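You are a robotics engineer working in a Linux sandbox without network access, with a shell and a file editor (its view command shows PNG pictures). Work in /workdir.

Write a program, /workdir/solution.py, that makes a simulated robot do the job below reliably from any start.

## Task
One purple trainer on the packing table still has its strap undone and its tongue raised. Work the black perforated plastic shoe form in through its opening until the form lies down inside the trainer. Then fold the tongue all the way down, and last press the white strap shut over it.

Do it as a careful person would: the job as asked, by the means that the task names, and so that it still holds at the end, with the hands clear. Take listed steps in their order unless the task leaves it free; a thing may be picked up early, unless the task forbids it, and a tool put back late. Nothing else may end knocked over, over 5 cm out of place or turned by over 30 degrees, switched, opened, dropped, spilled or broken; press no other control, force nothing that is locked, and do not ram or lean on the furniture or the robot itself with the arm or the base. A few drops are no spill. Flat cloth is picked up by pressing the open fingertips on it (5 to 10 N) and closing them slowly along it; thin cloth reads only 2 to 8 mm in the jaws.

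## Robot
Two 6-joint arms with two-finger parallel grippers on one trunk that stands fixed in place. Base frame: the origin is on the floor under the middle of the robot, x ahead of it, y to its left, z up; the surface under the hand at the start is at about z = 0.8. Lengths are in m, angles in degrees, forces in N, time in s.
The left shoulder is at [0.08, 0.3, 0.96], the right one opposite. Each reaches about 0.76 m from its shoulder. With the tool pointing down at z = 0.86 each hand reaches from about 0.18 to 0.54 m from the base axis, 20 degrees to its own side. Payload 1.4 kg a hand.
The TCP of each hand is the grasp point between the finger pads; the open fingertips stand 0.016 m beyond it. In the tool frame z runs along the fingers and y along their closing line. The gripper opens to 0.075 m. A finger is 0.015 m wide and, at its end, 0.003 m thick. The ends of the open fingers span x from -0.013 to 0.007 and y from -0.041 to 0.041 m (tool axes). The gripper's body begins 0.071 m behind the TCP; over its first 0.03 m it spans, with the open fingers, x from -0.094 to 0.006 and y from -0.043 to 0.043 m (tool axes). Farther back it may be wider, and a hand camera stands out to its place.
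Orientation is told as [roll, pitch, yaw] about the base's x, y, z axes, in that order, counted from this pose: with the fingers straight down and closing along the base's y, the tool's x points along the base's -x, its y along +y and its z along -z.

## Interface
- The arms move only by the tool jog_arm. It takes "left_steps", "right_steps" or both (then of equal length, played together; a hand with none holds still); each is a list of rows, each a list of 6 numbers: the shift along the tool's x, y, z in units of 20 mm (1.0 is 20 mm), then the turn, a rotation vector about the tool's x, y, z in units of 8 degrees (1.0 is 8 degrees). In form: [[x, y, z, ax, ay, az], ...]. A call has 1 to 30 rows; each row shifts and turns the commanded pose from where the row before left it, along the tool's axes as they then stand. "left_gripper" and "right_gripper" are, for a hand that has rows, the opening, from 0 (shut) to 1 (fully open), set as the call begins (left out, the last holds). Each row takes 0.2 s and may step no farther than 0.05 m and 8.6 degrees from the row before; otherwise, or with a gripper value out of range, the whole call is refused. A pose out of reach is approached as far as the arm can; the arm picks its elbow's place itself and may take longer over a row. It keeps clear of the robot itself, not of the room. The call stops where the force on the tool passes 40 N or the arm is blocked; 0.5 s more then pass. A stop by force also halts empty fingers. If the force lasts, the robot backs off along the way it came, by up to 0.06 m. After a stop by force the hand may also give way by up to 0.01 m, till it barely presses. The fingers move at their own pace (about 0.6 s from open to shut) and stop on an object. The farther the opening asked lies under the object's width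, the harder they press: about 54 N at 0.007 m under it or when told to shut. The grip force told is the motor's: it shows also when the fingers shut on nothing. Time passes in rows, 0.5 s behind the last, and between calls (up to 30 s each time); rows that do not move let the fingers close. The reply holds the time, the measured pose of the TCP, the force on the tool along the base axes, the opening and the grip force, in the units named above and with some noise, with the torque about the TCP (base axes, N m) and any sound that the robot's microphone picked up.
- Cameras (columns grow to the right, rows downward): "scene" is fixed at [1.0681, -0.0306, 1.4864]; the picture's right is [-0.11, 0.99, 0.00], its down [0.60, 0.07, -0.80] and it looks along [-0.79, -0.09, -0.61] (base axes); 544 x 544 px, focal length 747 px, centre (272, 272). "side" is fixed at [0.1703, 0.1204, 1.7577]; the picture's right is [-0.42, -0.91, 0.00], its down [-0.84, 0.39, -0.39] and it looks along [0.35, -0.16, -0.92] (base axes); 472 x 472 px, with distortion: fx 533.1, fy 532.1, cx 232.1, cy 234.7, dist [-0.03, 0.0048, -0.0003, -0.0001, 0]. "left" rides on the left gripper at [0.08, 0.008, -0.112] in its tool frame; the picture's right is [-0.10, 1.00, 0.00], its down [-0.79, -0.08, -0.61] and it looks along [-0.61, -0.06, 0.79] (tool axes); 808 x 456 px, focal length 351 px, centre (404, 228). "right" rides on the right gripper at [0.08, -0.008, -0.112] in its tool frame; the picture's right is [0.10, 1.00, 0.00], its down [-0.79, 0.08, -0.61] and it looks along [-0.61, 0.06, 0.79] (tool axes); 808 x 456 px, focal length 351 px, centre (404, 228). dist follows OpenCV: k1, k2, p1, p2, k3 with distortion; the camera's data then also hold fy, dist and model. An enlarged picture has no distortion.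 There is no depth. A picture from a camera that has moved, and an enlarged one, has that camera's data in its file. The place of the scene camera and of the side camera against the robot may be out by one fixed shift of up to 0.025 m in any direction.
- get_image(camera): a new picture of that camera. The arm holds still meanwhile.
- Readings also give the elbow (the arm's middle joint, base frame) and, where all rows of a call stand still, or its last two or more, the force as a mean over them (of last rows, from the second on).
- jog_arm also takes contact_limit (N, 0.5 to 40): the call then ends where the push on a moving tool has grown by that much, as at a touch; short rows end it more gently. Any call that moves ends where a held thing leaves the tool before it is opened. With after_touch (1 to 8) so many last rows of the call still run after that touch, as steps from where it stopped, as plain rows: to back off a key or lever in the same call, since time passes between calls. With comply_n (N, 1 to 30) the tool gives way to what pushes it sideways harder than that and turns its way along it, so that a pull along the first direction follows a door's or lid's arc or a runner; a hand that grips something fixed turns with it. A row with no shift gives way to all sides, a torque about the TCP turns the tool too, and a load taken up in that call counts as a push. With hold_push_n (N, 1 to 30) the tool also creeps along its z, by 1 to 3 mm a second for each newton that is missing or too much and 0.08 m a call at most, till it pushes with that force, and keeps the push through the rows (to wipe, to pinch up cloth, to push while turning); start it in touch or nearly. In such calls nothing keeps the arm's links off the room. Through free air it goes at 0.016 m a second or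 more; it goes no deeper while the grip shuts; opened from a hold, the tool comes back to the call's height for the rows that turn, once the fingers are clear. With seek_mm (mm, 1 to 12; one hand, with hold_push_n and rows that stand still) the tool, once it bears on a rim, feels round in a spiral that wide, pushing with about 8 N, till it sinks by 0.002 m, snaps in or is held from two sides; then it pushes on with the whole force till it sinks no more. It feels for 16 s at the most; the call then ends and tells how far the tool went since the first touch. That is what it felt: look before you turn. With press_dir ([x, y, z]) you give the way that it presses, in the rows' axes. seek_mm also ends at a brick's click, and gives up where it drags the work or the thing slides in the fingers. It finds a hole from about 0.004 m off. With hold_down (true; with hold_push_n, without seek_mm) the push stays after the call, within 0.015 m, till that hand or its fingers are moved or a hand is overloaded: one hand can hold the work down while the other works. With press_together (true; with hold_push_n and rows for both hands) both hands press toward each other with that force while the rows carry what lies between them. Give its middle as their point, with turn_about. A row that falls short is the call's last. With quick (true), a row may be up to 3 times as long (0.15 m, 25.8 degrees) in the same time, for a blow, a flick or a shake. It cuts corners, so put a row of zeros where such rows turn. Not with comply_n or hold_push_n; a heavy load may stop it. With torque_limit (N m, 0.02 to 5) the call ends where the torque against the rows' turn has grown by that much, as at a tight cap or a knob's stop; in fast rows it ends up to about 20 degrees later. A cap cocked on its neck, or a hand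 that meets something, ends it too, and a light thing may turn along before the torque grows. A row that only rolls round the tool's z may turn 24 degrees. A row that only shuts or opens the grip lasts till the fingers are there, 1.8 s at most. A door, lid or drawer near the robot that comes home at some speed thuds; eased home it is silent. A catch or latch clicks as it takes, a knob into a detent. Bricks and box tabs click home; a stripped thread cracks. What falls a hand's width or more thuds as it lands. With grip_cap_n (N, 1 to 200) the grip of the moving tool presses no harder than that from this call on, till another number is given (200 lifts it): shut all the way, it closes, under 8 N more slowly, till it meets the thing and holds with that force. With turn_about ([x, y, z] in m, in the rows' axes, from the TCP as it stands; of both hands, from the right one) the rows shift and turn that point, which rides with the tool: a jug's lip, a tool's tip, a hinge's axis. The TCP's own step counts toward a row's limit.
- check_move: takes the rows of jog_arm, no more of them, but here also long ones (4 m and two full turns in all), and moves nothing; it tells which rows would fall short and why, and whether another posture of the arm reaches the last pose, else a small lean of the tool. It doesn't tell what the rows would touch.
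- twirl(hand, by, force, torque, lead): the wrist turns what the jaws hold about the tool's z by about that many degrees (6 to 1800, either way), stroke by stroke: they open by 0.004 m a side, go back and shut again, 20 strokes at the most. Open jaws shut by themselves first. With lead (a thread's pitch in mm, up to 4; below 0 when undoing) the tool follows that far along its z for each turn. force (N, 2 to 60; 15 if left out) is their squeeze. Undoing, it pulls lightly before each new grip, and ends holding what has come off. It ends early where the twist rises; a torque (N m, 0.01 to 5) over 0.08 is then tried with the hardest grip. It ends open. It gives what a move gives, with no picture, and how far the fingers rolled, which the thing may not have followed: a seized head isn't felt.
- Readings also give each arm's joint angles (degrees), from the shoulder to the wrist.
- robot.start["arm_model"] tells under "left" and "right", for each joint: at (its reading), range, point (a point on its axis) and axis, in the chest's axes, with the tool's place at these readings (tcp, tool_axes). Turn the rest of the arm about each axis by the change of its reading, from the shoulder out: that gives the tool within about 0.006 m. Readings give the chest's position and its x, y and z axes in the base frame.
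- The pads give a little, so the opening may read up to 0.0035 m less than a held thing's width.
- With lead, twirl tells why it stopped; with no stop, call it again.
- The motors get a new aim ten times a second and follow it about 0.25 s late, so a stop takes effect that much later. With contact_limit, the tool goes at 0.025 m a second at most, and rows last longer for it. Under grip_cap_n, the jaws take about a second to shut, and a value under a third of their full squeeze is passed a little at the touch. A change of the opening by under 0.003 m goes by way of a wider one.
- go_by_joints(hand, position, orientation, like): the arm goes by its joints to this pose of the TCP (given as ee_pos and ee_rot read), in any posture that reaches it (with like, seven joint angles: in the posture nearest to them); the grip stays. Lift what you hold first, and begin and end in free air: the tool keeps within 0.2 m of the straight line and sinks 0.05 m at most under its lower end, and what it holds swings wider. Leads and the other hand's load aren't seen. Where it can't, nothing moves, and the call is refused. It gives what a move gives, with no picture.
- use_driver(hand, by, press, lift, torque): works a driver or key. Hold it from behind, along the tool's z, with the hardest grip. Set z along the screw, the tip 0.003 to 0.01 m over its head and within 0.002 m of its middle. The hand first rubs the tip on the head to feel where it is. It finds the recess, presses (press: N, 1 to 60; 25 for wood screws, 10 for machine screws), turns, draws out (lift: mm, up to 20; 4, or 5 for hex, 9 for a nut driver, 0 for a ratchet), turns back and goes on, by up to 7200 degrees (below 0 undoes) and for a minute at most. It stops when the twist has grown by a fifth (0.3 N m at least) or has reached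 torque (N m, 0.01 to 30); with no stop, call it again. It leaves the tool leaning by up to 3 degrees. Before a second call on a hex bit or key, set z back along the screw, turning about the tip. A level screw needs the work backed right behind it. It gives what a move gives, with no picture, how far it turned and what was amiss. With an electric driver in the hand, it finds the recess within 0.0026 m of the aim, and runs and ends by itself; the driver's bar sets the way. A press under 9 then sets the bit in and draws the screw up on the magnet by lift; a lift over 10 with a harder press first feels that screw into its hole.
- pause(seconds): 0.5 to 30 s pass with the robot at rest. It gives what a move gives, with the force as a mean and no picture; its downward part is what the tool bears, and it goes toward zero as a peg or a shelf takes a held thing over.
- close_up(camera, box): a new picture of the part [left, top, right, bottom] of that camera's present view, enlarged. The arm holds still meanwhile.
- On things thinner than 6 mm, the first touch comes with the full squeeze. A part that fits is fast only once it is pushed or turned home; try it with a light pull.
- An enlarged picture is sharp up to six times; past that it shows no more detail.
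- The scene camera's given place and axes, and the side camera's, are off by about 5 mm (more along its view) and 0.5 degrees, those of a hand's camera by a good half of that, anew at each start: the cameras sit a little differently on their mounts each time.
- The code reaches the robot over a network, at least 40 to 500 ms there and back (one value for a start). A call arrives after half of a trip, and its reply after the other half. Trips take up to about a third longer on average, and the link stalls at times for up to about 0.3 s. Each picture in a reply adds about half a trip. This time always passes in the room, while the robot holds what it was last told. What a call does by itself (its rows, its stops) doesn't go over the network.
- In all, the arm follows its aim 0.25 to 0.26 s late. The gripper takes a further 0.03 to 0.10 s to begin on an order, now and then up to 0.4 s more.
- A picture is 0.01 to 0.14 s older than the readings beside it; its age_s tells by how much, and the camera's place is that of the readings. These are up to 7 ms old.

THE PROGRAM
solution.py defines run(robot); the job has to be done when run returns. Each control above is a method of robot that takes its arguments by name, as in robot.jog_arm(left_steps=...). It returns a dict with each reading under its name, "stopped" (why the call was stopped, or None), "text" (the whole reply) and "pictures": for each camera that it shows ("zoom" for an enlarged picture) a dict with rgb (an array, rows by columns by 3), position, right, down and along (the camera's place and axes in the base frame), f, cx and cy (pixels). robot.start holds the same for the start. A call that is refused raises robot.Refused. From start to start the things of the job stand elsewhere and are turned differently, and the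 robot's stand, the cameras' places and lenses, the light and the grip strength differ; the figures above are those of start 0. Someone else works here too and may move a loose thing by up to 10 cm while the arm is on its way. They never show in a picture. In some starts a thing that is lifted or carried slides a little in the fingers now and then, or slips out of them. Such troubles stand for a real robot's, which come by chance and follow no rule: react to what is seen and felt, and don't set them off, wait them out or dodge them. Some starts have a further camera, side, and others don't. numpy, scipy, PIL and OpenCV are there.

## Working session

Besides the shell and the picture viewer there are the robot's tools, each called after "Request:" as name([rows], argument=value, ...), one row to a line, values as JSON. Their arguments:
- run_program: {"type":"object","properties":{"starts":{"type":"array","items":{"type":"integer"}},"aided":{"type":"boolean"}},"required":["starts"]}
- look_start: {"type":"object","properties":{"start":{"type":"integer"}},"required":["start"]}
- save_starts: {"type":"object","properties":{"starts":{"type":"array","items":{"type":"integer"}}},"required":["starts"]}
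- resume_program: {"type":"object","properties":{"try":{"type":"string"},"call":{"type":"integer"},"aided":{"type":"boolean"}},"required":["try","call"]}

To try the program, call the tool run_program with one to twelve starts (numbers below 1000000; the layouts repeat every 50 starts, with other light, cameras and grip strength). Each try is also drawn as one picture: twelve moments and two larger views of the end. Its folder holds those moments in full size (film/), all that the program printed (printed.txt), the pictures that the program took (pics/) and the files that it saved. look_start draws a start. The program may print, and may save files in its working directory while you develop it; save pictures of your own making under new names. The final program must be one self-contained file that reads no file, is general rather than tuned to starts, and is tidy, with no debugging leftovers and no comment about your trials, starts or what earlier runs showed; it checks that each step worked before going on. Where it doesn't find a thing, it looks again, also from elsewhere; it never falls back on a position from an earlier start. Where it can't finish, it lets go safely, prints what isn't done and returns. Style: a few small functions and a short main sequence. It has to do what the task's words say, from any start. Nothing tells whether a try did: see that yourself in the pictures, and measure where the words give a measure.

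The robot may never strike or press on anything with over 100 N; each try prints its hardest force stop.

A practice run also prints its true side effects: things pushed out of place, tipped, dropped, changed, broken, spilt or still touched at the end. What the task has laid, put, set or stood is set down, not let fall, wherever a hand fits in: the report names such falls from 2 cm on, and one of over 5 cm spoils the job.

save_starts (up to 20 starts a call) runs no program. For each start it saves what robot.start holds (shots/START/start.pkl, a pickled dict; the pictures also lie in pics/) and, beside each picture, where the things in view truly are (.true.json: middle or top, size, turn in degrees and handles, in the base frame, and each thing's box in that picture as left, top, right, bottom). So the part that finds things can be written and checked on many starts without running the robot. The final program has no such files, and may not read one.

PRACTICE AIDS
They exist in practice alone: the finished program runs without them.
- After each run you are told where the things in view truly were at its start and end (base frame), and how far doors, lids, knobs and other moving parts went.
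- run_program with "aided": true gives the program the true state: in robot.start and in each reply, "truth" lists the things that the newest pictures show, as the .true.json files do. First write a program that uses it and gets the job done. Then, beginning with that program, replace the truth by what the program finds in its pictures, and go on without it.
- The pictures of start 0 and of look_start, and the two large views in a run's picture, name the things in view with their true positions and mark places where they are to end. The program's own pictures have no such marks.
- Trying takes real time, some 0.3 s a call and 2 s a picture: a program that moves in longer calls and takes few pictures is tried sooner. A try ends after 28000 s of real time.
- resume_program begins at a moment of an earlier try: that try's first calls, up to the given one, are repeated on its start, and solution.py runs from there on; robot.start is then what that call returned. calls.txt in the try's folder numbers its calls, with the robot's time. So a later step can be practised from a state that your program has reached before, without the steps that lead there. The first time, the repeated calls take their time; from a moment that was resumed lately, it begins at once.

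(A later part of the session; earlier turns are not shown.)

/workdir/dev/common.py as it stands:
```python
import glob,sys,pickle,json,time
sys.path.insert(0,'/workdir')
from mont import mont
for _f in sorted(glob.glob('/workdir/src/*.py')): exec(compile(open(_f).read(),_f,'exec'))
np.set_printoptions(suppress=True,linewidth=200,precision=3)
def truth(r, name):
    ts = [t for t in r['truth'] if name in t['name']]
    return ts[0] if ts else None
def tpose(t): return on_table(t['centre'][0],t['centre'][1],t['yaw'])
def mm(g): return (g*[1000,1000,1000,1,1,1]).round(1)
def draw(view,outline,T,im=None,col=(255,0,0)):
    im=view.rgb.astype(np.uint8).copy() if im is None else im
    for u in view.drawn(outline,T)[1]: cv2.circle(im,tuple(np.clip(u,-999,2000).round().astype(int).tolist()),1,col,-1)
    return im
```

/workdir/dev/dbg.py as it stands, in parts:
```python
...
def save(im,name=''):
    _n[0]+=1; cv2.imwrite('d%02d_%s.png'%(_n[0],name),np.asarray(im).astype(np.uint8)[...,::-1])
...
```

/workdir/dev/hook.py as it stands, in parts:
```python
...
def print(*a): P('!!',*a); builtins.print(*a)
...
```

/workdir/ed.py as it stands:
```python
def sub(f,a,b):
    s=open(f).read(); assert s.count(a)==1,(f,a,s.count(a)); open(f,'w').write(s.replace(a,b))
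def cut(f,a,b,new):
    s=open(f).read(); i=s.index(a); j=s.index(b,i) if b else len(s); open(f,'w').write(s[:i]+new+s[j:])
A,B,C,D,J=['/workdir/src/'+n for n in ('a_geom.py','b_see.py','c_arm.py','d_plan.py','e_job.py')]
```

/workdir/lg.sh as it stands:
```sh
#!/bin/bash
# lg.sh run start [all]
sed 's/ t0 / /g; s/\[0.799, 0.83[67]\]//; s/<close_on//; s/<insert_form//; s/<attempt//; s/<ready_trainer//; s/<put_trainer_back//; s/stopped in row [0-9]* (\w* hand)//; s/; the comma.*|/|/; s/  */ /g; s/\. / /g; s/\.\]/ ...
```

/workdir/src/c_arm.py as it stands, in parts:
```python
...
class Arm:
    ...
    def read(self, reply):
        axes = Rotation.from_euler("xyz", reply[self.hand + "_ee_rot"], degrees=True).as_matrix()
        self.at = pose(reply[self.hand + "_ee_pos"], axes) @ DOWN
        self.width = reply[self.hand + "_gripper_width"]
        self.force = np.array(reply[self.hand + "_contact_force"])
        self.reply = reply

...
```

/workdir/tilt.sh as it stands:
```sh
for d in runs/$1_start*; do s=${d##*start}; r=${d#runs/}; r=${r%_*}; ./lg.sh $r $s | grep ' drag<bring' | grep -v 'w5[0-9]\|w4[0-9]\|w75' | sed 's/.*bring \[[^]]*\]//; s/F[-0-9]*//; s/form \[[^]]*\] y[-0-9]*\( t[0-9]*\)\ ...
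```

```bash
cd /workdir && cat src/e_job.py; cat mk.sh brief.sh; cat dev/hook.py
```

```text
# ---------------------------------------------------------------- finding things and sliding them about

class Cell:
    """The robot's arms and what is known of the two things."""

    def __init__(self, robot):
        self.robot = robot
        self.left, self.right = Arm(robot, "left"), Arm(robot, "right")
        self.form, self.trainer = Form(), Trainer()

    def park(self, but=None):
        for arm in (self.left, self.right):
            if arm is not but:
                arm.park()

    def views(self):
        """Pictures of the table from one place after another."""
        self.park()
        for camera in ("side", "scene"):
            if camera in self.robot.start["pictures"]:
                yield View(self.robot.get_image(camera=camera)["pictures"][camera])
        for arm, outward in ((self.right, 0), (self.right, -35), (self.left, -10), (self.left, -45)):
            self.park(but=arm)
            arm.park(outward)
            yield arm.look()


def find(cell, thing):
    if not thing.lost:
        return
    possible = cell.trainer.may_be_at if thing is cell.trainer else cell.trainer.leaves_free
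    best, found = thing.sure, None
    for view in cell.views():
        share, T = search(view, thing, possible)
        if share > best and possible(T):
            best, found = share, T
        if best > 0.7:
            break
    if found is None:
        raise Unfinished(f"the {thing.name} is nowhere to be seen")
    thing.pose, thing.lost = flat(found), False


def gone(thing):
    thing.lost = True
    return Unfinished(f"the {thing.name} is not where it was")


def look_at(arm, thing):
    """Correct the thing's pose by the hand's camera, which also takes out the hand's own error."""
    guesses = [flat(thing.pose) @ shift(z=z) @ turn("z", yaw) @ rest
               for z in (0, -0.009, 0.009, -0.018, 0.018) for yaw in (0, -10, 10) for rest in thing.rests]
    view = arm.look()
    share, T = fit(view, thing, guesses, 0.035, LOOSE)
    if share < 0.75:  # an enlarged picture is exposed for the thing rather than for the room
        view = arm.look(view.box(thing.pose @ pose(thing.middle), 0.1))
        share, T = likeliest([(share, T), fit(view, thing, guesses, 0.035, LOOSE)])
    if share < thing.sure:
        raise gone(thing)
    thing.overturned = bool(T[2, 2] < 0)
    thing.pose = T @ inv(thing.rests[thing.overturned])
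    return view


def refine(view, thing, reach=0.008, enough=0.6):
    """Make sure from a closer view that the thing is still there, and take a small correction if it shows well."""
    if unit(view.eye(thing.pose) - thing.middle)[2] < 0.42:  # too flat a view to tell
        return
    rest = thing.rests[thing.overturned]
    share, T = fit(view, thing, [thing.pose @ rest], reach, LEVEL)
    if share < 0.28:
        raise gone(thing)
    if share > enough:
        thing.pose = T @ inv(rest)


def hover(arm, thing, grip, jaws):
    """Go to above the place of a grip, or short of it, upright enough for the camera to see the thing from above."""
    T = thing.pose @ grip
    lean = np.degrees(np.arcsin(-T[2, 0]))
    T = T @ turn("y", max(lean - 15, 0))
    short = 0.0007 * max(-joints(arm.hand, T)[1], 0)
    arm.travel(arm.above(pose(short * unit(shoulder(arm.hand) - T[:3, 3])) @ T, 0.075), jaws)
    look_at(arm, thing)


def drag(arm, thing, grip, path):
    """Take hold of the thing, slide it along the path and let go."""
    jaws = min(OPEN, grip.width + 0.03)
    hover(arm, thing, grip.pose, jaws)
    arm.follow([arm.above(thing.pose @ grip.pose, 0.06)])
    arm.reach(arm.above(thing.pose @ grip.pose, 0.035))
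    refine(arm.look(), thing)
    try:
        thing.close_on(arm, thing.pose @ grip.pose)
        if abs(arm.width - grip.width) > 0.009:
            raise Unfinished(f"the fingers have missed the {thing.name}")
        hold = inv(flat(thing.pose)) @ arm.at
        way = shift(z=-grip.bearing) @ [flat(thing.pose), *path[1:]] @ hold
        if arm.follow(way, step=0.02) and not near(arm.at, arm.aim, 0.006, 360):
            arm.follow([shift(*gap(arm.at, arm.aim)[:2]) @ way[-1]])  # the thing holds the soft arm back
        thing.pose = flat(arm.at @ inv(hold))
    except Unfinished:
        thing.failed_grips += (grip.pose,)
        raise
    finally:
        arm.grip(jaws, grip_cap_n=200)
        arm.follow([arm.above(arm.at, 0.05)], step=0.01)


def bring(cell, thing, goal, distance, degrees, confirm=False):
    """Slide the thing over the table till it is this close to the goal."""
    find(cell, thing)
    for _ in range(6):
        if near(thing.pose, goal, distance, degrees):
            return
        hand, grip, path = plan_slide(thing, goal)
        arm = getattr(cell, hand)
        cell.park(but=arm)
        drag(arm, thing, grip, path)
        if confirm and near(thing.pose, goal, distance, degrees):
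            hover(arm, thing, grip.pose, None)
    raise Unfinished(f"the {thing.name} does not get to its place")


# ---------------------------------------------------------------- the job

WORK_PLACE = on_table(0.505, -0.33, 178)  # side-on to the right arm, with the heel toward the form
PICK_PLACE = on_table(0.505, -0.08, -143)
TURN_PLACE = on_table(0.5, 0.07, 180)
LAY_BACK = shift(-0.015, 0.03)  # from the pick place, away from the trainer
WALL_GRIP = tool(-18, -39, 6, -35, 194, -15)  # on the form's left wall, with one finger inside its open end
BEHIND_WALL = shift(0.007, -0.03) @ WALL_GRIP
HELD = tool(-16.5, -50, 2, -42, 193, -25)  # the form gives way a little to that pinch
RIM_GRIP = tool(-21, -30, 21, -35, 194)  # on the wall of a form that lies on its back

# The form's way in the trainer's frame: x, y, z of its nose (mm) and how far the nose points down.
BESIDE = [(-48, -28, 122, 35)]
ENTRY = [(0, -50, 115, 42), (0, -48, 94, 48), (0, -10, 51, 45), (0, 7, 35, 42), (2, 22, 24, 38), (2, 42, 17, 33), (2, 59, 12, 31)]
WITHDRAWAL = [(2, 39, 23, 35), (0, 5, 70, 45)]

# Fingertip paths in the trainer's frame, as arguments of tool().
VIEWPOINT = (0, 10, 195, 5)
SEAT = [(0, -22, 140, 20), (0, -38, 100, 20), (0, -36, 65, 20), (0, -30, 25, 20)]
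TONGUE_SWEEP = [(0, 72, 170, 10), (0, 72, 118, 10), (0, 25, 118, 10), (0, 5, 110, 10), (0, -9, 98, 10), (0, -12, 60, 10)]
STRAP_SWEEP = [(-50, -35, 195, 20), (-110, -35, 175, 20, 180, -26), (-114, 3, 135, 20, 180, -26), (-50, 3, 123, 20, 180, -15),
               (-30, 3, 118, 20, 180, -12), (-10, 3, 108, 20, 180, -9), (12, 3, 92, 20, 180, -6), (16, 3, 52, 20, 180, -6)]


def trace(cell, points, step=0.006):
    return cell.right.follow([cell.trainer.pose @ tool(*point) for point in points], step=step)


def press(cell, points, width):
    """Sweep the fingertips through the points and ease them off; the height (mm) at which they met resistance."""
    cell.right.grip(width, grip_cap_n=200)
    if not (trace(cell, points[:1], 0.02) and trace(cell, points[1:])):
        raise Unfinished("the arm was stopped on its way")
    height = cell.right.tips(cell.trainer.pose)[2]
    x, y, _, *leans = points[-1]
    trace(cell, [(x, y, height + 6, *leans)], 0.003)
    trace(cell, [(x, y, 135, *leans)], 0.012)
    return height


def survey(cell, y=-0.007):
    """Have the trainer at the work place and look down on it; the colour seen in its opening at y."""
    arm, trainer = cell.right, cell.trainer
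    bring(cell, trainer, WORK_PLACE, 0.047, 16)
    cell.park(but=arm)
    arm.travel(trainer.pose @ tool(*VIEWPOINT))
    arm.grip(OPEN)
    view = look_at(arm, trainer)
    if not near(trainer.pose, WORK_PLACE, 0.047, 16):
        raise Unfinished("the trainer is not at the work place")
    return view.colour(trainer.pose @ shift(0, y, 0.09))


def turn_over(arm, form):
    """Pinch the upturned wall, stand the form on its nose away from the trainer and let it tip onto its base."""
    arm.reach(arm.above(form.pose @ RIM_GRIP, 0.03))
    refine(arm.look(), form)
    arm.follow([shift(z=0.02) @ form.pose @ RIM_GRIP, form.pose @ RIM_GRIP], step=0.005)
    arm.pinch()
    upended = shift(z=0.061) @ TURN_PLACE @ turn("x", -108) @ RIM_GRIP
    arm.follow([shift(z=0.03) @ arm.at, shift(z=0.02) @ upended, upended], step=0.012)
    arm.grip(0.02)
    arm.follow([shift(y=-0.05, z=0.005) @ upended], step=0.005)
    form.lost = True


def pick_form(arm, form):
    """Slip a finger into the form's open end, along the table, and pinch its wall."""
    arm.reach(arm.above(form.pose @ BEHIND_WALL, 0.012))
    refine(arm.look(), form)
    arm.follow([shift(z=-0.012) @ form.pose @ BEHIND_WALL], step=0.005)
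    level = shift(z=arm.at[2, 3] - (form.pose @ BEHIND_WALL)[2, 3] + 0.001) @ form.pose
    arm.follow([level @ BEHIND_WALL, level @ WALL_GRIP], step=0.004)
    arm.pinch()


def lead_form(cell, points, grip, step):
    poses = [pose(np.divide(nose, 1000)) @ turn("x", -pitch) @ shift(y=-0.0535) for *nose, pitch in points]
    return cell.right.follow(cell.trainer.pose @ poses @ grip, step=step)


def sight_opening(cell):
    """Correct the trainer's pose, looking past the form in the fingers."""
    view = cell.right.look()
    view.hide(cell.right.at @ inv(HELD), SHELL, 12)
    refine(view, cell.trainer, 0.035, 0)


def hold_on_form(cell):
    """See how the form sits in the fingers: the tool's pose in the form's frame."""
    arm = cell.right
    view, expected = arm.look(), arm.at @ inv(HELD)
    share, T = fit(view, cell.form, [expected], 0.012, IN_HAND)
    if share < 0.5 or norm(gap(T, expected)[3:]) > 15:
        raise Unfinished("the shoe form does not sit right in the fingers")
    return inv(T) @ arm.at


def carry_form(cell):
    """Lift the pinched form, lead it into the opening, nose first, and let go; or else lay it back on the table."""
    arm, form, place = cell.right, cell.form, cell.form.pose
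    form.lost = form.lifted = True
    lift = np.array([shift(z=0.003) @ arm.at, shift(z=0.035) @ place @ HELD, shift(z=0.13) @ place @ turn("x", -15) @ HELD])
    if not (arm.follow(lift, step=0.015) and lead_form(cell, BESIDE, HELD, 0.015)) and "left the tool" in arm.reply["stopped"]:
        raise Unfinished("the shoe form has slipped out of the fingers")
    try:
        sight_opening(cell)
        lead_form(cell, BESIDE, HELD, 0.01)
        sight_opening(cell)
        grip = hold_on_form(cell)
        lead_form(cell, ENTRY, grip, 0.005)
        if arm.miss() > 0.04:
            lead_form(cell, ENTRY[2::-1], grip, 0.005)
            raise Unfinished("the shoe form has not gone into the opening")
    except Unfinished:
        arm.follow(LAY_BACK @ lift[::-1], step=0.01)
        arm.grip(0.02)
        arm.follow([LAY_BACK @ place @ BEHIND_WALL], step=0.006)
        raise
    arm.grip(0.01)
    lead_form(cell, WITHDRAWAL, grip, 0.004)


def fetch_form(cell):
    arm, form = cell.right, cell.form
    bring(cell, cell.trainer, WORK_PLACE, 0.03, 12)
    find(cell, form)
    bring(cell, form, shift(x=min(0.5 - form.pose[0, 3], 0)) @ flat(form.pose), 0.075, 30)  # from far out, straight in first
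    bring(cell, form, PICK_PLACE, 0.02, 6)
    survey(cell)
    hover(arm, form, WALL_GRIP, 0.018)
    if not near(form.pose, PICK_PLACE, 0.03, 11):
        raise Unfinished("the shoe form is not at its place")
    if form.overturned:
        turn_over(arm, form)
        raise Unfinished("the shoe form had to be turned over")
    pick_form(arm, form)
    carry_form(cell)


def insert_form(cell):
    if not cell.form.lifted or survey(cell) != "black":
        fetch_form(cell)
    colour = survey(cell)
    if press(cell, SEAT, 0.016) > 76 or colour != "black":
        raise Unfinished("the shoe form does not lie in the trainer")


def fold_tongue(cell):
    survey(cell)
    if press(cell, TONGUE_SWEEP, 0.02) < 107:
        cell.trainer.tongue = 0
    if cell.trainer.tongue or survey(cell) == "black":
        cell.trainer.tongue = TONGUE_RAISED
        raise Unfinished("the tongue is not down")


def press_strap(cell):
    survey(cell)
    if press(cell, STRAP_SWEEP, 0) > 112 or survey(cell, 0.003) != "white":
        raise Unfinished("the strap is not shut")
    cell.trainer.strap_shut = True


def put_trainer_back(cell):
    if cell.trainer.home is not None:
        bring(cell, cell.trainer, cell.trainer.home, 0.033, 17, confirm=True)


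def clear_hands(cell):
    cell.park()


def attempt(step, cell, tries=10):
    """Do the step; after a mishap let go and begin it anew."""
    for _ in range(tries):
        try:
            step(cell)
            return True
        except (Unfinished, cell.robot.Refused) as mishap:
            print(f"{step.__name__}: {mishap}")
            if cell.right.width < 0.005:
                cell.right.grip(0.02)
    return False


def run(robot):
    cell = Cell(robot)
    steps = [insert_form, fold_tongue, press_strap]
    while steps and attempt(steps[0], cell):
        steps.pop(0)
    steps += [step for step in (put_trainer_back, clear_hands) if not attempt(step, cell)]
    if steps:
        print("Not done:", ", ".join(step.__name__ for step in steps))
#!/bin/bash
cat /workdir/src/*.py /workdir/dev/dbg.py "$@" > /workdir/solution.py
python3 -m py_compile /workdir/solution.py
#!/bin/bash
# brief.sh run : one compact block per start
for d in /workdir/runs/$1_start*; do s=${d##*start}; echo "== $s: $(/workdir/lg.sh $1 $s | awk '
/^ see/{printf "%s%s ", substr($2,1,1), ($3=="form"?$4:$3)}
/grip<drag \[/{match($0,/w[0-9]+/); printf "%s%s ", toupper($2), substr($0,RSTART+1,RLENGTH-1)}
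/grip<pick_form/{printf "PICK "}
/^(seat|tongue|strap) /{printf "%s=%d ", $1,$2}
/^colour/{printf "%s ", $2}
/^RESTATE/{printf "RESTATE "}
/passed its limit/{printf "FORCE "}
/left the tool/{printf "SLIP "}
/^!!/{sub(/^!! [a-z_]*: /,""); printf "<%s> ", $0}')"; /workdir/lg.sh $1 $s | grep 'shoe' | tail -1 | cut -d'|' -f2; done

# ---- debug hooks
_last={}
print0=print
import builtins
def P(*a): builtins.print(*a, file=_log, flush=True)
def print(*a): P('!!',*a); builtins.print(*a)
_send=Arm.send
import sys
def _send2(self,rows,grip,**o):
    ok=_send(self,rows,grip,**o); _last['r']=self.reply
    f=sys._getframe(1); names=[]
    while f and len(names)<3: names.append(f.f_code.co_name); f=f.f_back
    if 'park' in names and ok: return ok
    if names[0]=='grip' and grip is not None: return ok
    st=state(self.reply); 
    if st!=_last.get('st') or not ok or names[0]=='grip':
        c=_last.get('cell'); tip=self.tips(c.trainer.pose).round() if 'trace' in names and c.trainer.pose is not None else mm(gap(self.aim,self.at))[:3]
        P('%.0fs'%self.reply['time_s'],self.hand[0],'<'.join(n for n in names if n!='follow'),tip,'w%.0f'%(self.width*1e3),'F%.0f'%self.force[2],(self.reply['stopped'] or '')[:70],'|',st if st!=_last.get('st') else '')
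    _last['st']=st
    return ok
Arm.send=_send2
_fit=fit
def fit(view,thing,guesses,reach,spread,least=.4):
    s,T=_fit(view,thing,guesses,reach,spread,least)
    t=truth(_last.get('r',{}),'form' if 'form' in thing.name else 'right trainer')
    P('   see',('Z' if view.f>352 and view.rgb.shape[1]>800 else '')+thing.name,'%.2f'%s,mm(gap(tpose(t),T)) if t else (T[:3,3].round(3),yaw_of(T).round(),T[2,2].round(2)))
    save(draw(view,thing.outline,T),thing.name[-4:]); return s,T
_init=Cell.__init__
def _init2(self,robot):
    arms(robot); _init(self,robot); _last['cell']=self
Cell.__init__=_init2

_survey=survey
def survey(cell,*a):
    v=_survey(cell,*a); P('colour',v); return v
_press=press
def press(cell,pts,w):
    h=_press(cell,pts,w); P('seat' if pts is SEAT else 'tongue' if pts is TONGUE_SWEEP else 'strap','%d'%h); return h
_colour=View.colour
def _colour2(self,T):
    spots = self.pixels(T, [*product((-0.003, 0, 0.003), (-0.005, 0, 0.005), [0])])
    c=np.median(sample(np.moveaxis(cv2.GaussianBlur(self.rgb,(0,0),.8),2,0).copy(), spots[None]), (1, 2))
    r=_colour(self,T); P('rgb',r,c.round(),'%.2f'%(np.log(c+12)@[.5,-1,.5])); return r
View.colour=_colour2
_restate=Arm.restate
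def _restate2(self):
    m=mm(gap(self.aim,self.at)); _restate(self); P('RESTATE',m,mm(gap(self.aim,self.at)))
Arm.restate=_restate2
_ps=plan_slide
def plan_slide(t,g,*a):
    r=_ps(t,g,*a); P('plan',r[0],'w',r[1].width,'cost %.1f'%r[1].cost,'to',r[2][-1][:2,3],yaw_of(r[2][-1]).round()); return r
```

```bash
cd /workdir && ./mk.sh dev/hook.py && echo ok
```

```text
ok
```

Request:
run_program(starts=[116,105,104,160,115,117], aided=true)

```text
start 116: the program ran to its end; ended at 292 s after 144 calls; force stops 0; side effects: none; picture: runs/062_start116/film.png
truly, at the start (base frame, m): small shoe form middle [0.476, 0.079, 0.818], turned 116.0 degrees; small purple right trainer middle [0.502, -0.205, 0.852], turned 57.0 degrees; shoe tongue middle [0.475, -0.186, 0.903], turned to 75.0 degrees (shut 0.0, open 75.0); hook-and-loop strap middle [0.467, -0.253, 0.882], turned to 88.0 degrees (shut 0.0, open 88.0); strap end middle [0.456, -0.27, 0.936], turned to 70.4 degrees (shut 0.0, open 70.0); inner side of the collar middle [0.516, -0.246, 0.871], turned to -0.0 degrees (shut 0.0, open 28.0); outer side of the collar middle [0.546, -0.199, 0.871], turned to -0.0 degrees (shut 0.0, open 28.0); check card middle [0.73, 0.19, 0.8], turned -88.0 degrees; crepe rubber block middle [0.71, 0.06, 0.81], turned -78.0 degrees; top drawer middle [0.662, 0.58, 0.661], slid to 0.0 (shut 0.0, open 0.415)
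truly, at the end (base frame, m): small shoe form middle [0.503, -0.203, 0.84], turned 59.0 degrees; small purple right trainer middle [0.508, -0.21, 0.852], turned 57.0 degrees; shoe tongue middle [0.512, -0.212, 0.879], turned to -0.0 degrees (shut 0.0, open 75.0); hook-and-loop strap middle [0.497, -0.223, 0.883], turned to -0.0 degrees (shut 0.0, open 88.0); inner side of the collar middle [0.522, -0.251, 0.871], turned to -0.0 degrees (shut 0.0, open 28.0); strap end middle [0.523, -0.181, 0.869], turned to -0.0 degrees (shut 0.0, open 70.0); outer side of the collar middle [0.552, -0.203, 0.871], turned to -0.0 degrees (shut 0.0, open 28.0)
truly, parts that move: shoe tongue turns from 0 (shut) to 75 (open) degrees: 75 at the start, -0 to 75 on the way, -0 at the end; hook-and-loop strap turns from 0 (shut) to 88 (open) degrees: 88 at the start, -0 to 88 on the way, -0 at the end; strap end turns from 0 (shut) to 70 (open) degrees: 70.4 at the start, -0 to 70.4 on the way, -0 at the end; inner side of the collar turns from 0 (shut) to 28 (open) degrees: -0 at the start, -0 to -0 on the way, -0 at the end; outer side of the collar turns from 0 (shut) to 28 (open) degrees: -0 at the start, -0 to -0 on the way, -0 at the end; top drawer slides from 0 (shut) to 415 (open) mm: 0 at the start, 0 to 0 on the way, 0 at the end; shoe tongue turns from 0 (shut) to 75 (open) degrees: 75 at the start, 75 to 75 on the way, 75 at the end; hook-and-loop strap turns from 0 (shut) to 88 (open) degrees: 88 at the start, 88 to 88 on the way, 88 at the end

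start 105: the program ran to its end; ended at 339 s after 169 calls; force stops 0; side effects: none; picture: runs/062_start105/film.png
truly, at the start (base frame, m): small shoe form middle [0.6, 0.164, 0.818], turned -109.0 degrees; small purple right trainer middle [0.643, -0.197, 0.852], turned 16.0 degrees; shoe tongue middle [0.635, -0.165, 0.903], turned to 75.0 degrees (shut 0.0, open 75.0); hook-and-loop strap middle [0.585, -0.211, 0.882], turned to 88.0 degrees (shut 0.0, open 88.0); strap end middle [0.566, -0.216, 0.936], turned to 70.4 degrees (shut 0.0, open 70.0); inner side of the collar middle [0.627, -0.237, 0.871], turned to -0.0 degrees (shut 0.0, open 28.0); outer side of the collar middle [0.681, -0.221, 0.871], turned to -0.0 degrees (shut 0.0, open 28.0); check card middle [0.73, 0.19, 0.8], turned -88.0 degrees; outer side of the collar middle [0.765, -0.379, 0.871], turned to -0.0 degrees (shut 0.0, open 28.0); inner side of the collar middle [0.77, -0.435, 0.871], turned to -0.0 degrees (shut 0.0, open 28.0); crepe rubber block middle [0.71, 0.06, 0.81], turned -78.0 degrees; strap end middle [0.802, -0.373, 0.869], turned to -0.0 degrees (shut 0.0, open 70.0); shoe tongue middle [0.797, -0.405, 0.879], turned to -0.0 degrees (shut 0.0, open 75.0); small purple left trainer middle [0.801, -0.405, 0.852], turned -86.0 degrees; hook-and-loop strap middle [0.805, -0.422, 0.883], turned to -0.0 degrees (shut 0.0, open 88.0); top drawer middle [0.662, 0.58, 0.661], slid to 0.0 (shut 0.0, open 0.415)
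truly, at the end (base frame, m): small shoe form middle [0.639, -0.199, 0.84], turned 7.0 degrees; small purple right trainer middle [0.637, -0.208, 0.852], turned 10.0 degrees; shoe tongue middle [0.639, -0.212, 0.879], turned to -0.0 degrees (shut 0.0, open 75.0); hook-and-loop strap middle [0.62, -0.208, 0.883], turned to -0.0 degrees (shut 0.0, open 88.0)
truly, parts that move: shoe tongue turns from 0 (shut) to 75 (open) degrees: 75 at the start, 75 to 75 on the way, 75 at the end; hook-and-loop strap turns from 0 (shut) to 88 (open) degrees: 88 at the start, 88 to 88 on the way, 88 at the end; strap end turns from 0 (shut) to 70 (open) degrees: 70.4 at the start, 70.4 to 70.4 on the way, 70.4 at the end; inner side of the collar turns from 0 (shut) to 28 (open) degrees: -0 at the start, -0 to -0 on the way, -0 at the end; outer side of the collar turns from 0 (shut) to 28 (open) degrees: -0 at the start, -0 to -0 on the way, -0 at the end; outer side of the collar turns from 0 (shut) to 28 (open) degrees: -0 at the start, -0 to -0 on the way, -0 at the end; inner side of the collar turns from 0 (shut) to 28 (open) degrees: -0 at the start, -0 to -0 on the way, -0 at the end; strap end turns from 0 (shut) to 70 (open) degrees: -0 at the start, -0 to -0 on the way, -0 at the end

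start 104: the program ran to its end; ended at 348 s after 176 calls; force stops 0; side effects: none; picture: runs/062_start104/film.png
truly, at the start (base frame, m): small shoe form middle [0.606, 0.163, 0.818], turned 63.0 degrees; small purple right trainer middle [0.644, -0.12, 0.852], turned 89.0 degrees; shoe tongue middle [0.611, -0.118, 0.903], turned to 75.0 degrees (shut 0.0, open 75.0); hook-and-loop strap middle [0.64, -0.179, 0.882], turned to 88.0 degrees (shut 0.0, open 88.0); strap end middle [0.639, -0.2, 0.936], turned to 70.4 degrees (shut 0.0, open 70.0); inner side of the collar middle [0.677, -0.148, 0.871], turned to -0.0 degrees (shut 0.0, open 28.0); outer side of the collar middle [0.678, -0.092, 0.871], turned to -0.0 degrees (shut 0.0, open 28.0); check card middle [0.78, 0.14, 0.8], turned -88.0 degrees
truly, at the end (base frame, m): small shoe form middle [0.632, -0.126, 0.84], turned 86.0 degrees; small purple right trainer middle [0.642, -0.126, 0.852], turned 87.0 degrees; shoe tongue middle [0.646, -0.125, 0.879], turned to -0.0 degrees (shut 0.0, open 75.0); hook-and-loop strap middle [0.639, -0.143, 0.883], turned to -0.0 degrees (shut 0.0, open 88.0)
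truly, parts that move: shoe tongue turns from 0 (shut) to 75 (open) degrees: 75 at the start, -0 to 75 on the way, -0 at the end; hook-and-loop strap turns from 0 (shut) to 88 (open) degrees: 88 at the start, -0 to 88 on the way, -0 at the end; strap end turns from 0 (shut) to 70 (open) degrees: 70.4 at the start, -0 to 70.4 on the way, -0 at the end; inner side of the collar turns from 0 (shut) to 28 (open) degrees: -0 at the start, -0 to -0 on the way, -0 at the end; outer side of the collar turns from 0 (shut) to 28 (open) degrees: -0 at the start, -0 to -0 on the way, -0 at the end; shoe box lid turns from 0 (shut) to 125 (open) degrees: 108 at the start, 108 to 108 on the way, 108 at the end; shoe tongue turns from 0 (shut) to 75 (open) degrees: 74.9 at the start, 74.9 to 74.9 on the way, 74.9 at the end; hook-and-loop strap turns from 0 (shut) to 88 (open) degrees: 87.9 at the start, 87.9 to 87.9 on the way, 87.9 at the end

start 160: the program ran to its end; ended at 316 s after 155 calls; force stops 0; side effects: none; picture: runs/062_start160/film.png
truly, at the start (base frame, m): small shoe form middle [0.514, 0.036, 0.818], turned 97.0 degrees; small purple right trainer middle [0.543, -0.149, 0.852], turned -11.0 degrees; shoe tongue middle [0.551, -0.117, 0.903], turned to 75.0 degrees (shut 0.0, open 75.0); hook-and-loop strap middle [0.485, -0.135, 0.882], turned to 88.0 degrees (shut 0.0, open 88.0); inner side of the collar middle [0.51, -0.177, 0.871], turned to -0.0 degrees (shut 0.0, open 28.0); strap end middle [0.466, -0.13, 0.936], turned to 70.4 degrees (shut 0.0, open 70.0); outer side of the collar middle [0.565, -0.187, 0.871], turned to -0.0 degrees (shut 0.0, open 28.0); check card middle [0.73, 0.19, 0.8], turned -88.0 degrees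; outer side of the collar middle [0.765, -0.379, 0.871], turned to -0.0 degrees (shut 0.0, open 28.0); inner side of the collar middle [0.77, -0.435, 0.871], turned to -0.0 degrees (shut 0.0, open 28.0); crepe rubber block middle [0.71, 0.06, 0.81], turned -78.0 degrees; strap end middle [0.802, -0.373, 0.869], turned to -0.0 degrees (shut 0.0, open 70.0); shoe tongue middle [0.797, -0.405, 0.879], turned to -0.0 degrees (shut 0.0, open 75.0); small purple left trainer middle [0.801, -0.405, 0.852], turned -86.0 degrees; hook-and-loop strap middle [0.805, -0.422, 0.883], turned to -0.0 degrees (shut 0.0, open 88.0); top drawer middle [0.662, 0.58, 0.661], slid to 0.0 (shut 0.0, open 0.415)
truly, at the end (base frame, m): small shoe form middle [0.546, -0.147, 0.84], turned -15.0 degrees; small purple right trainer middle [0.544, -0.152, 0.852], turned -9.0 degrees; shoe tongue middle [0.543, -0.157, 0.879], turned to -0.0 degrees (shut 0.0, open 75.0); hook-and-loop strap middle [0.527, -0.147, 0.883], turned to -0.0 degrees (shut 0.0, open 88.0); inner side of the collar middle [0.511, -0.181, 0.871], turned to -0.0 degrees (shut 0.0, open 28.0)
truly, parts that move: shoe tongue turns from 0 (shut) to 75 (open) degrees: 75 at the start, 75 to 75 on the way, 75 at the end; hook-and-loop strap turns from 0 (shut) to 88 (open) degrees: 88 at the start, 88 to 88 on the way, 88 at the end; inner side of the collar turns from 0 (shut) to 28 (open) degrees: -0 at the start, -0 to -0 on the way, -0 at the end; strap end turns from 0 (shut) to 70 (open) degrees: 70.4 at the start, 70.4 to 70.4 on the way, 70.4 at the end; outer side of the collar turns from 0 (shut) to 28 (open) degrees: -0 at the start, -0 to -0 on the way, -0 at the end; outer side of the collar turns from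 0 (shut) to 28 (open) degrees: -0 at the start, -0 to -0 on the way, -0 at the end; inner side of the collar turns from 0 (shut) to 28 (open) degrees: -0 at the start, -0 to -0 on the way, -0 at the end; strap end turns from 0 (shut) to 70 (open) degrees: -0 at the start, -0 to -0 on the way, -0 at the end

start 115: the program ran to its end; ended at 342 s after 152 calls; force stops 0; side effects: none; picture: runs/062_start115/film.png
truly, at the start (base frame, m): small shoe form middle [0.563, 0.056, 0.818], turned 133.0 degrees; small purple right trainer middle [0.587, -0.138, 0.852], turned -62.0 degrees; shoe tongue middle [0.616, -0.123, 0.903], turned to 75.0 degrees (shut 0.0, open 75.0); hook-and-loop strap middle [0.561, -0.084, 0.882], turned to 88.0 degrees (shut 0.0, open 88.0); outer side of the collar middle [0.571, -0.179, 0.871], turned to -0.0 degrees (shut 0.0, open 28.0); inner side of the collar middle [0.544, -0.129, 0.871], turned to -0.0 degrees (shut 0.0, open 28.0); strap end middle [0.552, -0.066, 0.936], turned to 70.4 degrees (shut 0.0, open 70.0); check card middle [0.73, 0.19, 0.8], turned -88.0 degrees; outer side of the collar middle [0.765, -0.379, 0.871], turned to -0.0 degrees (shut 0.0, open 28.0); crepe rubber block middle [0.71, 0.06, 0.81], turned -78.0 degrees; strap end middle [0.802, -0.373, 0.869], turned to -0.0 degrees (shut 0.0, open 70.0); small purple left trainer middle [0.801, -0.405, 0.852], turned -86.0 degrees; top drawer middle [0.662, 0.58, 0.661], slid to 0.0 (shut 0.0, open 0.415)
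truly, at the end (base frame, m): small shoe form middle [0.595, -0.142, 0.84], turned -64.0 degrees; small purple right trainer middle [0.587, -0.145, 0.852], turned -65.0 degrees; shoe tongue middle [0.584, -0.148, 0.879], turned to -0.0 degrees (shut 0.0, open 75.0); hook-and-loop strap middle [0.582, -0.128, 0.883], turned to -0.0 degrees (shut 0.0, open 88.0)
truly, parts that move: shoe tongue turns from 0 (shut) to 75 (open) degrees: 75 at the start, -0 to 75 on the way, -0 at the end; hook-and-loop strap turns from 0 (shut) to 88 (open) degrees: 88 at the start, -0 to 88 on the way, -0 at the end; outer side of the collar turns from 0 (shut) to 28 (open) degrees: -0 at the start, -0 to -0 on the way, -0 at the end; inner side of the collar turns from 0 (shut) to 28 (open) degrees: -0 at the start, -0 to 11.2 on the way, -0 at the end; strap end turns from 0 (shut) to 70 (open) degrees: 70.4 at the start, 70.4 to 70.4 on the way, 70.4 at the end; outer side of the collar turns from 0 (shut) to 28 (open) degrees: -0 at the start, -0 to -0 on the way, -0 at the end; strap end turns from 0 (shut) to 70 (open) degrees: -0 at the start, -0 to -0 on the way, -0 at the end; top drawer slides from 0 (shut) to 415 (open) mm: 0 at the start, 0 to 0 on the way, 0 at the end
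insert_form: the shoe form is not where it was

start 117: the program ran to its end; ended at 273 s after 135 calls; force stops 0; side effects: none; picture: runs/062_start117/film.png
truly, at the start (base frame, m): small shoe form middle [0.477, 0.036, 0.818], turned -75.0 degrees; small purple right trainer middle [0.586, -0.142, 0.852], turned 119.0 degrees; shoe tongue middle [0.557, -0.157, 0.903], turned to 75.0 degrees (shut 0.0, open 75.0); hook-and-loop strap middle [0.613, -0.195, 0.882], turned to 88.0 degrees (shut 0.0, open 88.0); strap end middle [0.622, -0.213, 0.936], turned to 70.4 degrees (shut 0.0, open 70.0); inner side of the collar middle [0.629, -0.15, 0.871], turned to -0.0 degrees (shut 0.0, open 28.0); outer side of the collar middle [0.602, -0.1, 0.871], turned to -0.0 degrees (shut 0.0, open 28.0); check card middle [0.73, 0.19, 0.8], turned -88.0 degrees; outer side of the collar middle [0.765, -0.379, 0.871], turned to -0.0 degrees (shut 0.0, open 28.0); inner side of the collar middle [0.77, -0.435, 0.871], turned to -0.0 degrees (shut 0.0, open 28.0); crepe rubber block middle [0.71, 0.06, 0.81], turned -78.0 degrees; strap end middle [0.802, -0.373, 0.869], turned to -0.0 degrees (shut 0.0, open 70.0); shoe tongue middle [0.797, -0.405, 0.879], turned to -0.0 degrees (shut 0.0, open 75.0); small purple left trainer middle [0.801, -0.405, 0.852], turned -86.0 degrees; top drawer middle [0.662, 0.58, 0.661], slid to 0.0 (shut 0.0, open 0.415)
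truly, at the end (base frame, m): small shoe form middle [0.569, -0.154, 0.839], turned 119.0 degrees; small purple right trainer middle [0.583, -0.145, 0.852], turned 120.0 degrees; shoe tongue middle [0.587, -0.142, 0.879], turned to -0.0 degrees (shut 0.0, open 75.0); hook-and-loop strap middle [0.589, -0.161, 0.883], turned to -0.0 degrees (shut 0.0, open 88.0)
truly, parts that move: shoe tongue turns from 0 (shut) to 75 (open) degrees: 75 at the start, 75 to 75 on the way, 75 at the end; hook-and-loop strap turns from 0 (shut) to 88 (open) degrees: 88 at the start, -0 to 88 on the way, -0 at the end; strap end turns from 0 (shut) to 70 (open) degrees: 70.4 at the start, 70.4 to 70.4 on the way, 70.4 at the end; inner side of the collar turns from 0 (shut) to 28 (open) degrees: -0 at the start, -0 to -0 on the way, -0 at the end; outer side of the collar turns from 0 (shut) to 28 (open) degrees: -0 at the start, -0 to -0 on the way, -0 at the end; outer side of the collar turns from 0 (shut) to 28 (open) degrees: -0 at the start, -0 to -0 on the way, -0 at the end; inner side of the collar turns from 0 (shut) to 28 (open) degrees: -0 at the start, -0 to -0 on the way, -0 at the end; strap end turns from 0 (shut) to 70 (open) degrees: -0 at the start, -0 to -0 on the way, -0 at the end
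```

```bash
cd /workdir && ./brief.sh 062; bash tilt.sh 062
```

```text
== 104: t.95 t.87 t.84 R12 t.96 t.88 R7 f1.00 f1.00 f.97 L52 f1.00 f.92 L52 f.98 f.79 L53 t.92 purple f.96 f.89 t.83 t.82 f.94 t.93 black seat=52 t.93 black tongue=81 t.81 purple t.80 purple strap=86 t.78 white t.82 t.74 R68 t.86 R65 t.79 
 shoe [.642 -.126] 87 form [-1 10 40] y-1 t2 [.819 .86] tg -0 st -0.0
== 105: t.93 t.63 Z.68 t.66 R14 t.89 t.81 R7 f1.00 f1.00 f.81 L52 SLIP f.98 f.93 L50 t.71 Z.89 purple f1.00 f.84 t.83 t.78 f.88 t.93 black seat=59 t.85 black tongue=88 t.80 purple t.81 purple strap=92 t.79 white t.83 t.78 R70 t.88 t.86 R12 t.84 
 shoe [.637 -.208] 10 form [4 9 40] y-3 t2 [.819 .86] tg -0 st -0.0
== 115: t.93 t.81 t.66 R8 f1.00 f.97 f.95 R51 f1.00 f.10 <the form is not where it was> f1.00 f.98 f.71 L51 t.94 purple f1.00 f.90 t.76 t.75 f.88 t.92 black seat=60 t.94 black tongue=90 t.81 purple t.82 purple strap=90 t.79 white t.75 t.59 R8 t.71 Z.68 
 shoe [.587 -.145] -65 form [1 9 40] y1 t2 [.819 .86] tg -0 st -0.0
== 116: t.86 t.91 t.84 R7 f1.00 f.92 f.82 R52 f.90 f.92 L52 t.85 purple f.98 f.96 t.79 t.79 f.90 t.68 Z.91 black seat=54 RESTATE t.90 black tongue=85 t.71 Z.75 purple t.75 purple strap=92 t.76 white t.81 t.74 R68 t.87 
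 shoe [.508 -.21] 57 form [3 8 40] y2 t2 [.819 .86] tg -0 st -0.0
== 117: t.98 t.77 t.55 R7 f1.00 f1.00 f.56 L52 SLIP f.86 f.89 L52 t.89 purple f.96 f.88 t.68 t.83 f.90 t.93 black seat=56 t.91 black tongue=83 t.79 purple t.78 purple strap=83 t.79 white t.86 t.75 R71 t.80 
 shoe [.583 -.145] 120 form [-1 17 39] y-1 t2 [.819 .86] tg -0 st -0.0
== 160: t.99 t.83 t.75 R9 f1.00 f.98 f.78 R51 f1.00 f.81 L53 t.90 purple f.91 f.91 t.57 t.77 f.88 t.93 black seat=54 t.94 black tongue=86 t.82 purple t.83 purple strap=82 t.79 white t.82 t.77 R68 t.72 Z.71 t.55 R8 t.70 Z.72 
 shoe [.544 -.152] -9 form [1 5 40] y-6 t2 [.819 .86] tg -0 st -0.0
104: w12 t2 ; w7 t1 co 3.8; w68 t1 SHUT; w65 t1 SHUT;	105: w13 g 74.4; w7 g 74.4 co 13.4; w70 SHUT; w70 t1 SHUT; w11 t7 SHUT1.7 ci 2.4; w11 t10 SHUT2.1 ci 2.8;	115: w8 ci 0.8; w8 t8 SHUT1 ci 0.6;
116: w7 t2 co 3.3; w68 t7 SHUT; w68 t8 SHUT;	117: w7 co 6.8; w39 LEFT ; w71 SHUT;	160: w8 ci 1.2; w68 t4 SHUT; w8 t4 SHUT1 co 0.7;
```

View /workdir/runs/062_start116/film.png

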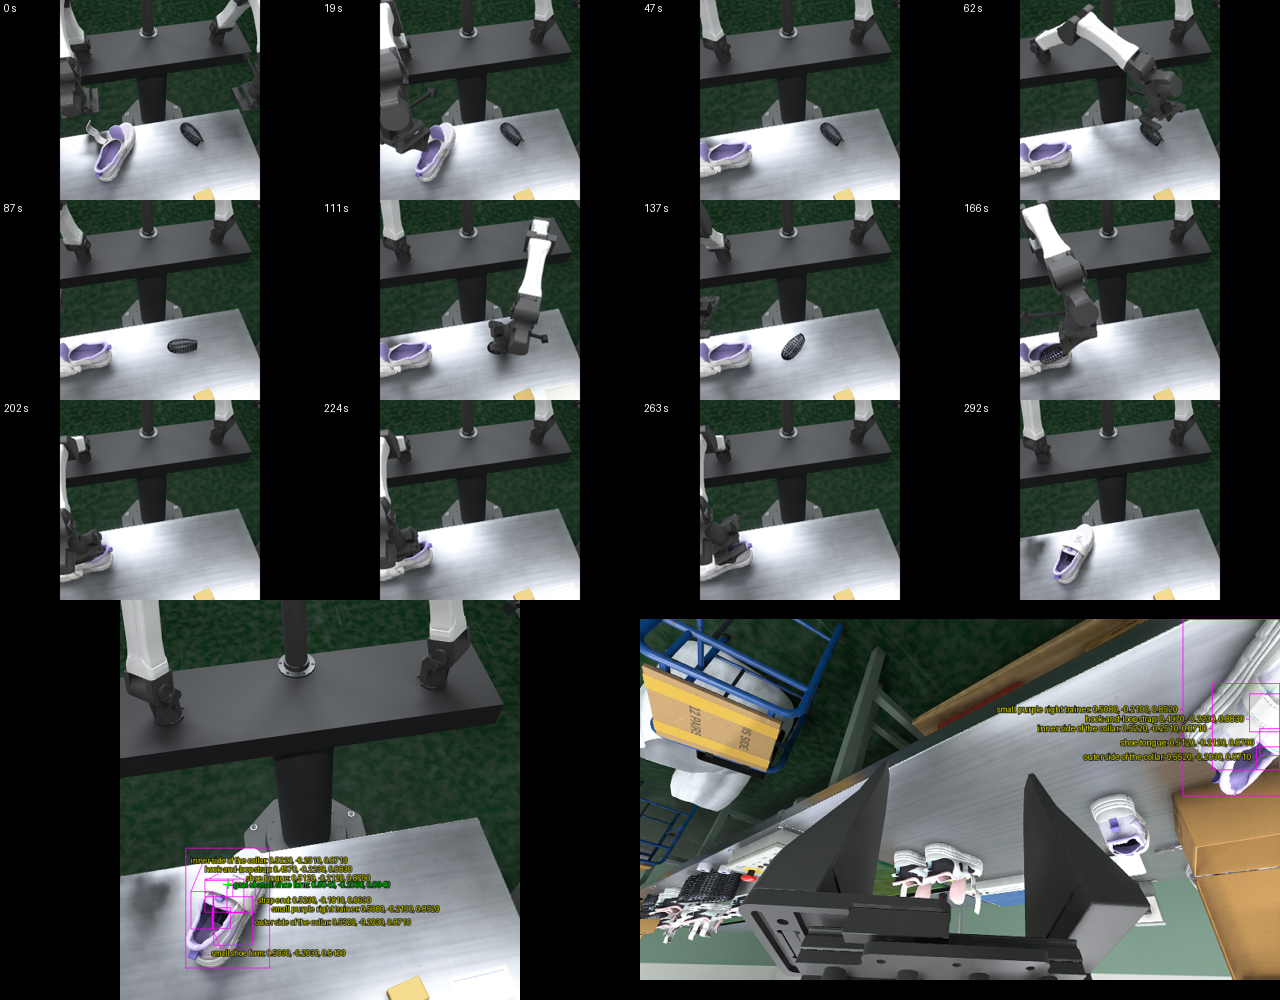

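```bash
cd /workdir && ls runs/062_start116/film/ && python3 -c "
from PIL import Image
im=Image.open('runs/062_start116/film.png').crop((170,840,450,990)); im.resize((1400,750),Image.LANCZOS).save('/tmp/z.png')"
```

```text
00_0s.png
01_19s.png
02_47s.png
03_62s.png
04_87s.png
05_111s.png
06_137s.png
07_166s.png
08_202s.png
09_224s.png
10_263s.png
11_292s.png
```

View /tmp/z.png

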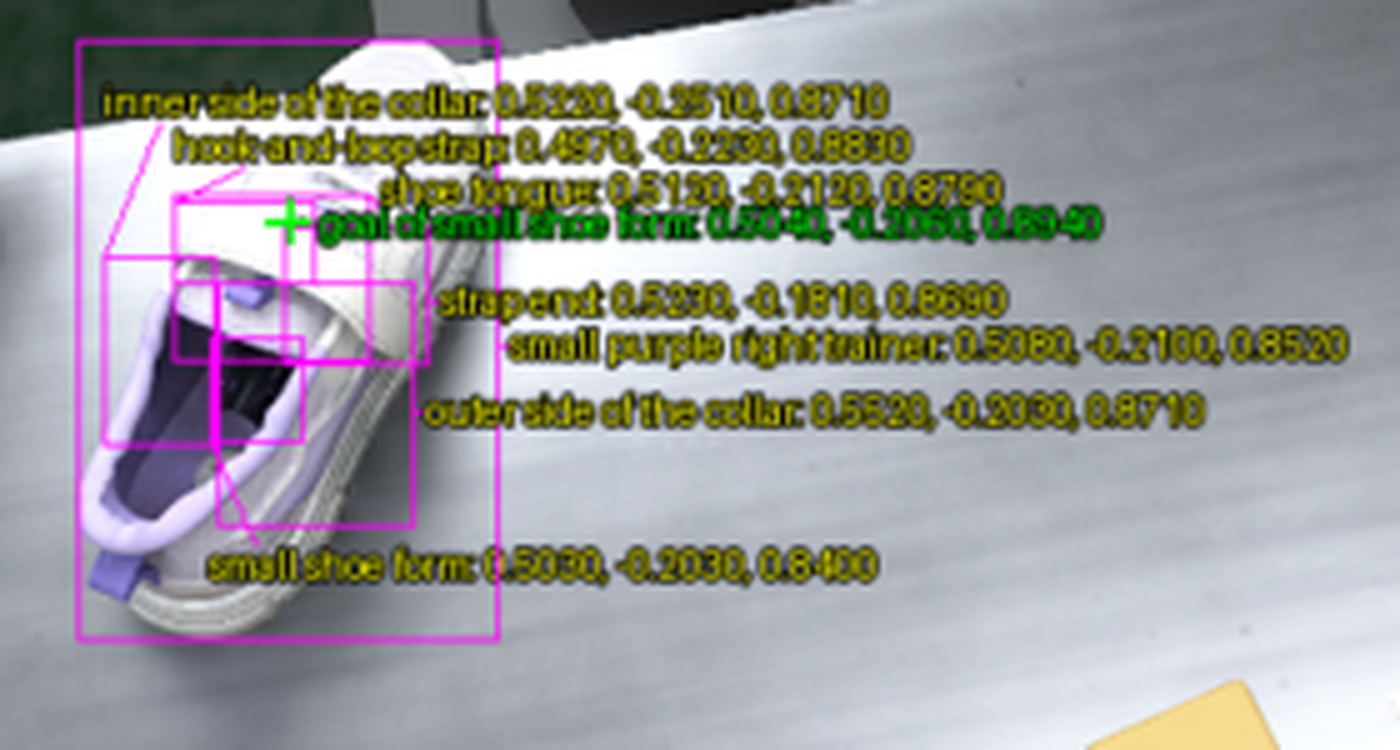

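```bash
cd /workdir && cat > e_.py <<'E'
from ed import *
sub(C,'''        self.force = np.array(reply[self.hand + "_contact_force"])\n''','')
E
python3 e_.py; sed -i "s/self.force\[2\]/self.reply[self.hand+'_contact_force'][2]/" dev/hook.py
cat src/*.py > /tmp/clean.py
python3 - <<'E'
import ast,re,collections
s=open('/tmp/clean.py').read()
t=ast.parse(s)
names=set()
for n in ast.walk(t):
    if isinstance(n,(ast.FunctionDef,ast.ClassDef)): names.add(n.name)
    if isinstance(n,ast.Name) and isinstance(n.ctx,ast.Store): names.add(n.id)
    if isinstance(n,ast.Attribute) and isinstance(n.ctx,ast.Store): names.add(n.attr)
    if isinstance(n,ast.alias): names.add(n.asname or n.name)
    if isinstance(n,ast.arg): names.add(n.arg)
print([n for n in names if len(re.findall(r'\b'+n+r'\b',s))<2])
L=s.split('\n'); print([(i+1,len(l)) for i,l in enumerate(L) if len(l)>125])
for n in ast.walk(t):
    if isinstance(n,ast.FunctionDef):
        used={x.id for x in ast.walk(n) if isinstance(x,ast.Name) and isinstance(x.ctx,ast.Load)}
        st={x.id for x in ast.walk(n) if isinstance(x,ast.Name) and isinstance(x.ctx,ast.Store)}|{a.arg for a in n.args.args}
        u=st-used-{'_','self'}
        if u: print(n.name,u)
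print(sorted(((n.end_lineno-n.lineno+1,n.name) for n in ast.walk(t) if isinstance(n,ast.FunctionDef)),reverse=True)[:8])
E
python3 -m pyflakes /tmp/clean.py 2>&1 | head; python3 -m pycodestyle --max-line-length=135 /tmp/clean.py 2>&1 | head
```

```text
['run']
[(138, 126), (142, 129), (268, 128), (313, 129), (409, 132), (512, 128), (557, 130), (561, 126), (607, 127), (756, 130), (763, 126), (846, 127)]
shade {'T'}
[(23, 'carry_form'), (22, 'drag'), (20, 'snap'), (17, 'trainer_outline'), (16, 'joints'), (15, 'plan_slide'), (15, 'fetch_form'), (14, 'look_at')]
python3.13: No module named pyflakes
python3.13: No module named pycodestyle
```

```bash
cd /workdir && ./mk.sh dev/hook.py && python3 dev/smoke.py 3 2>&1 | tail -3
```

```text
{'the shoe form does not lie in the trainer': 2, 'the strap is not shut': 1, 'the fingers have missed the trainer': 2, 'the arm was stopped on its way': 3, 'the trainer is not where it was': 4, 'the shoe form is not where it was': 4, 'the shoe form has slipped out of the fingers': 1, 'the shoe form had to be turned over': 2, 'insert_form, fold_tongue, press_strap': 1, 'the tongue is not down': 1}
```

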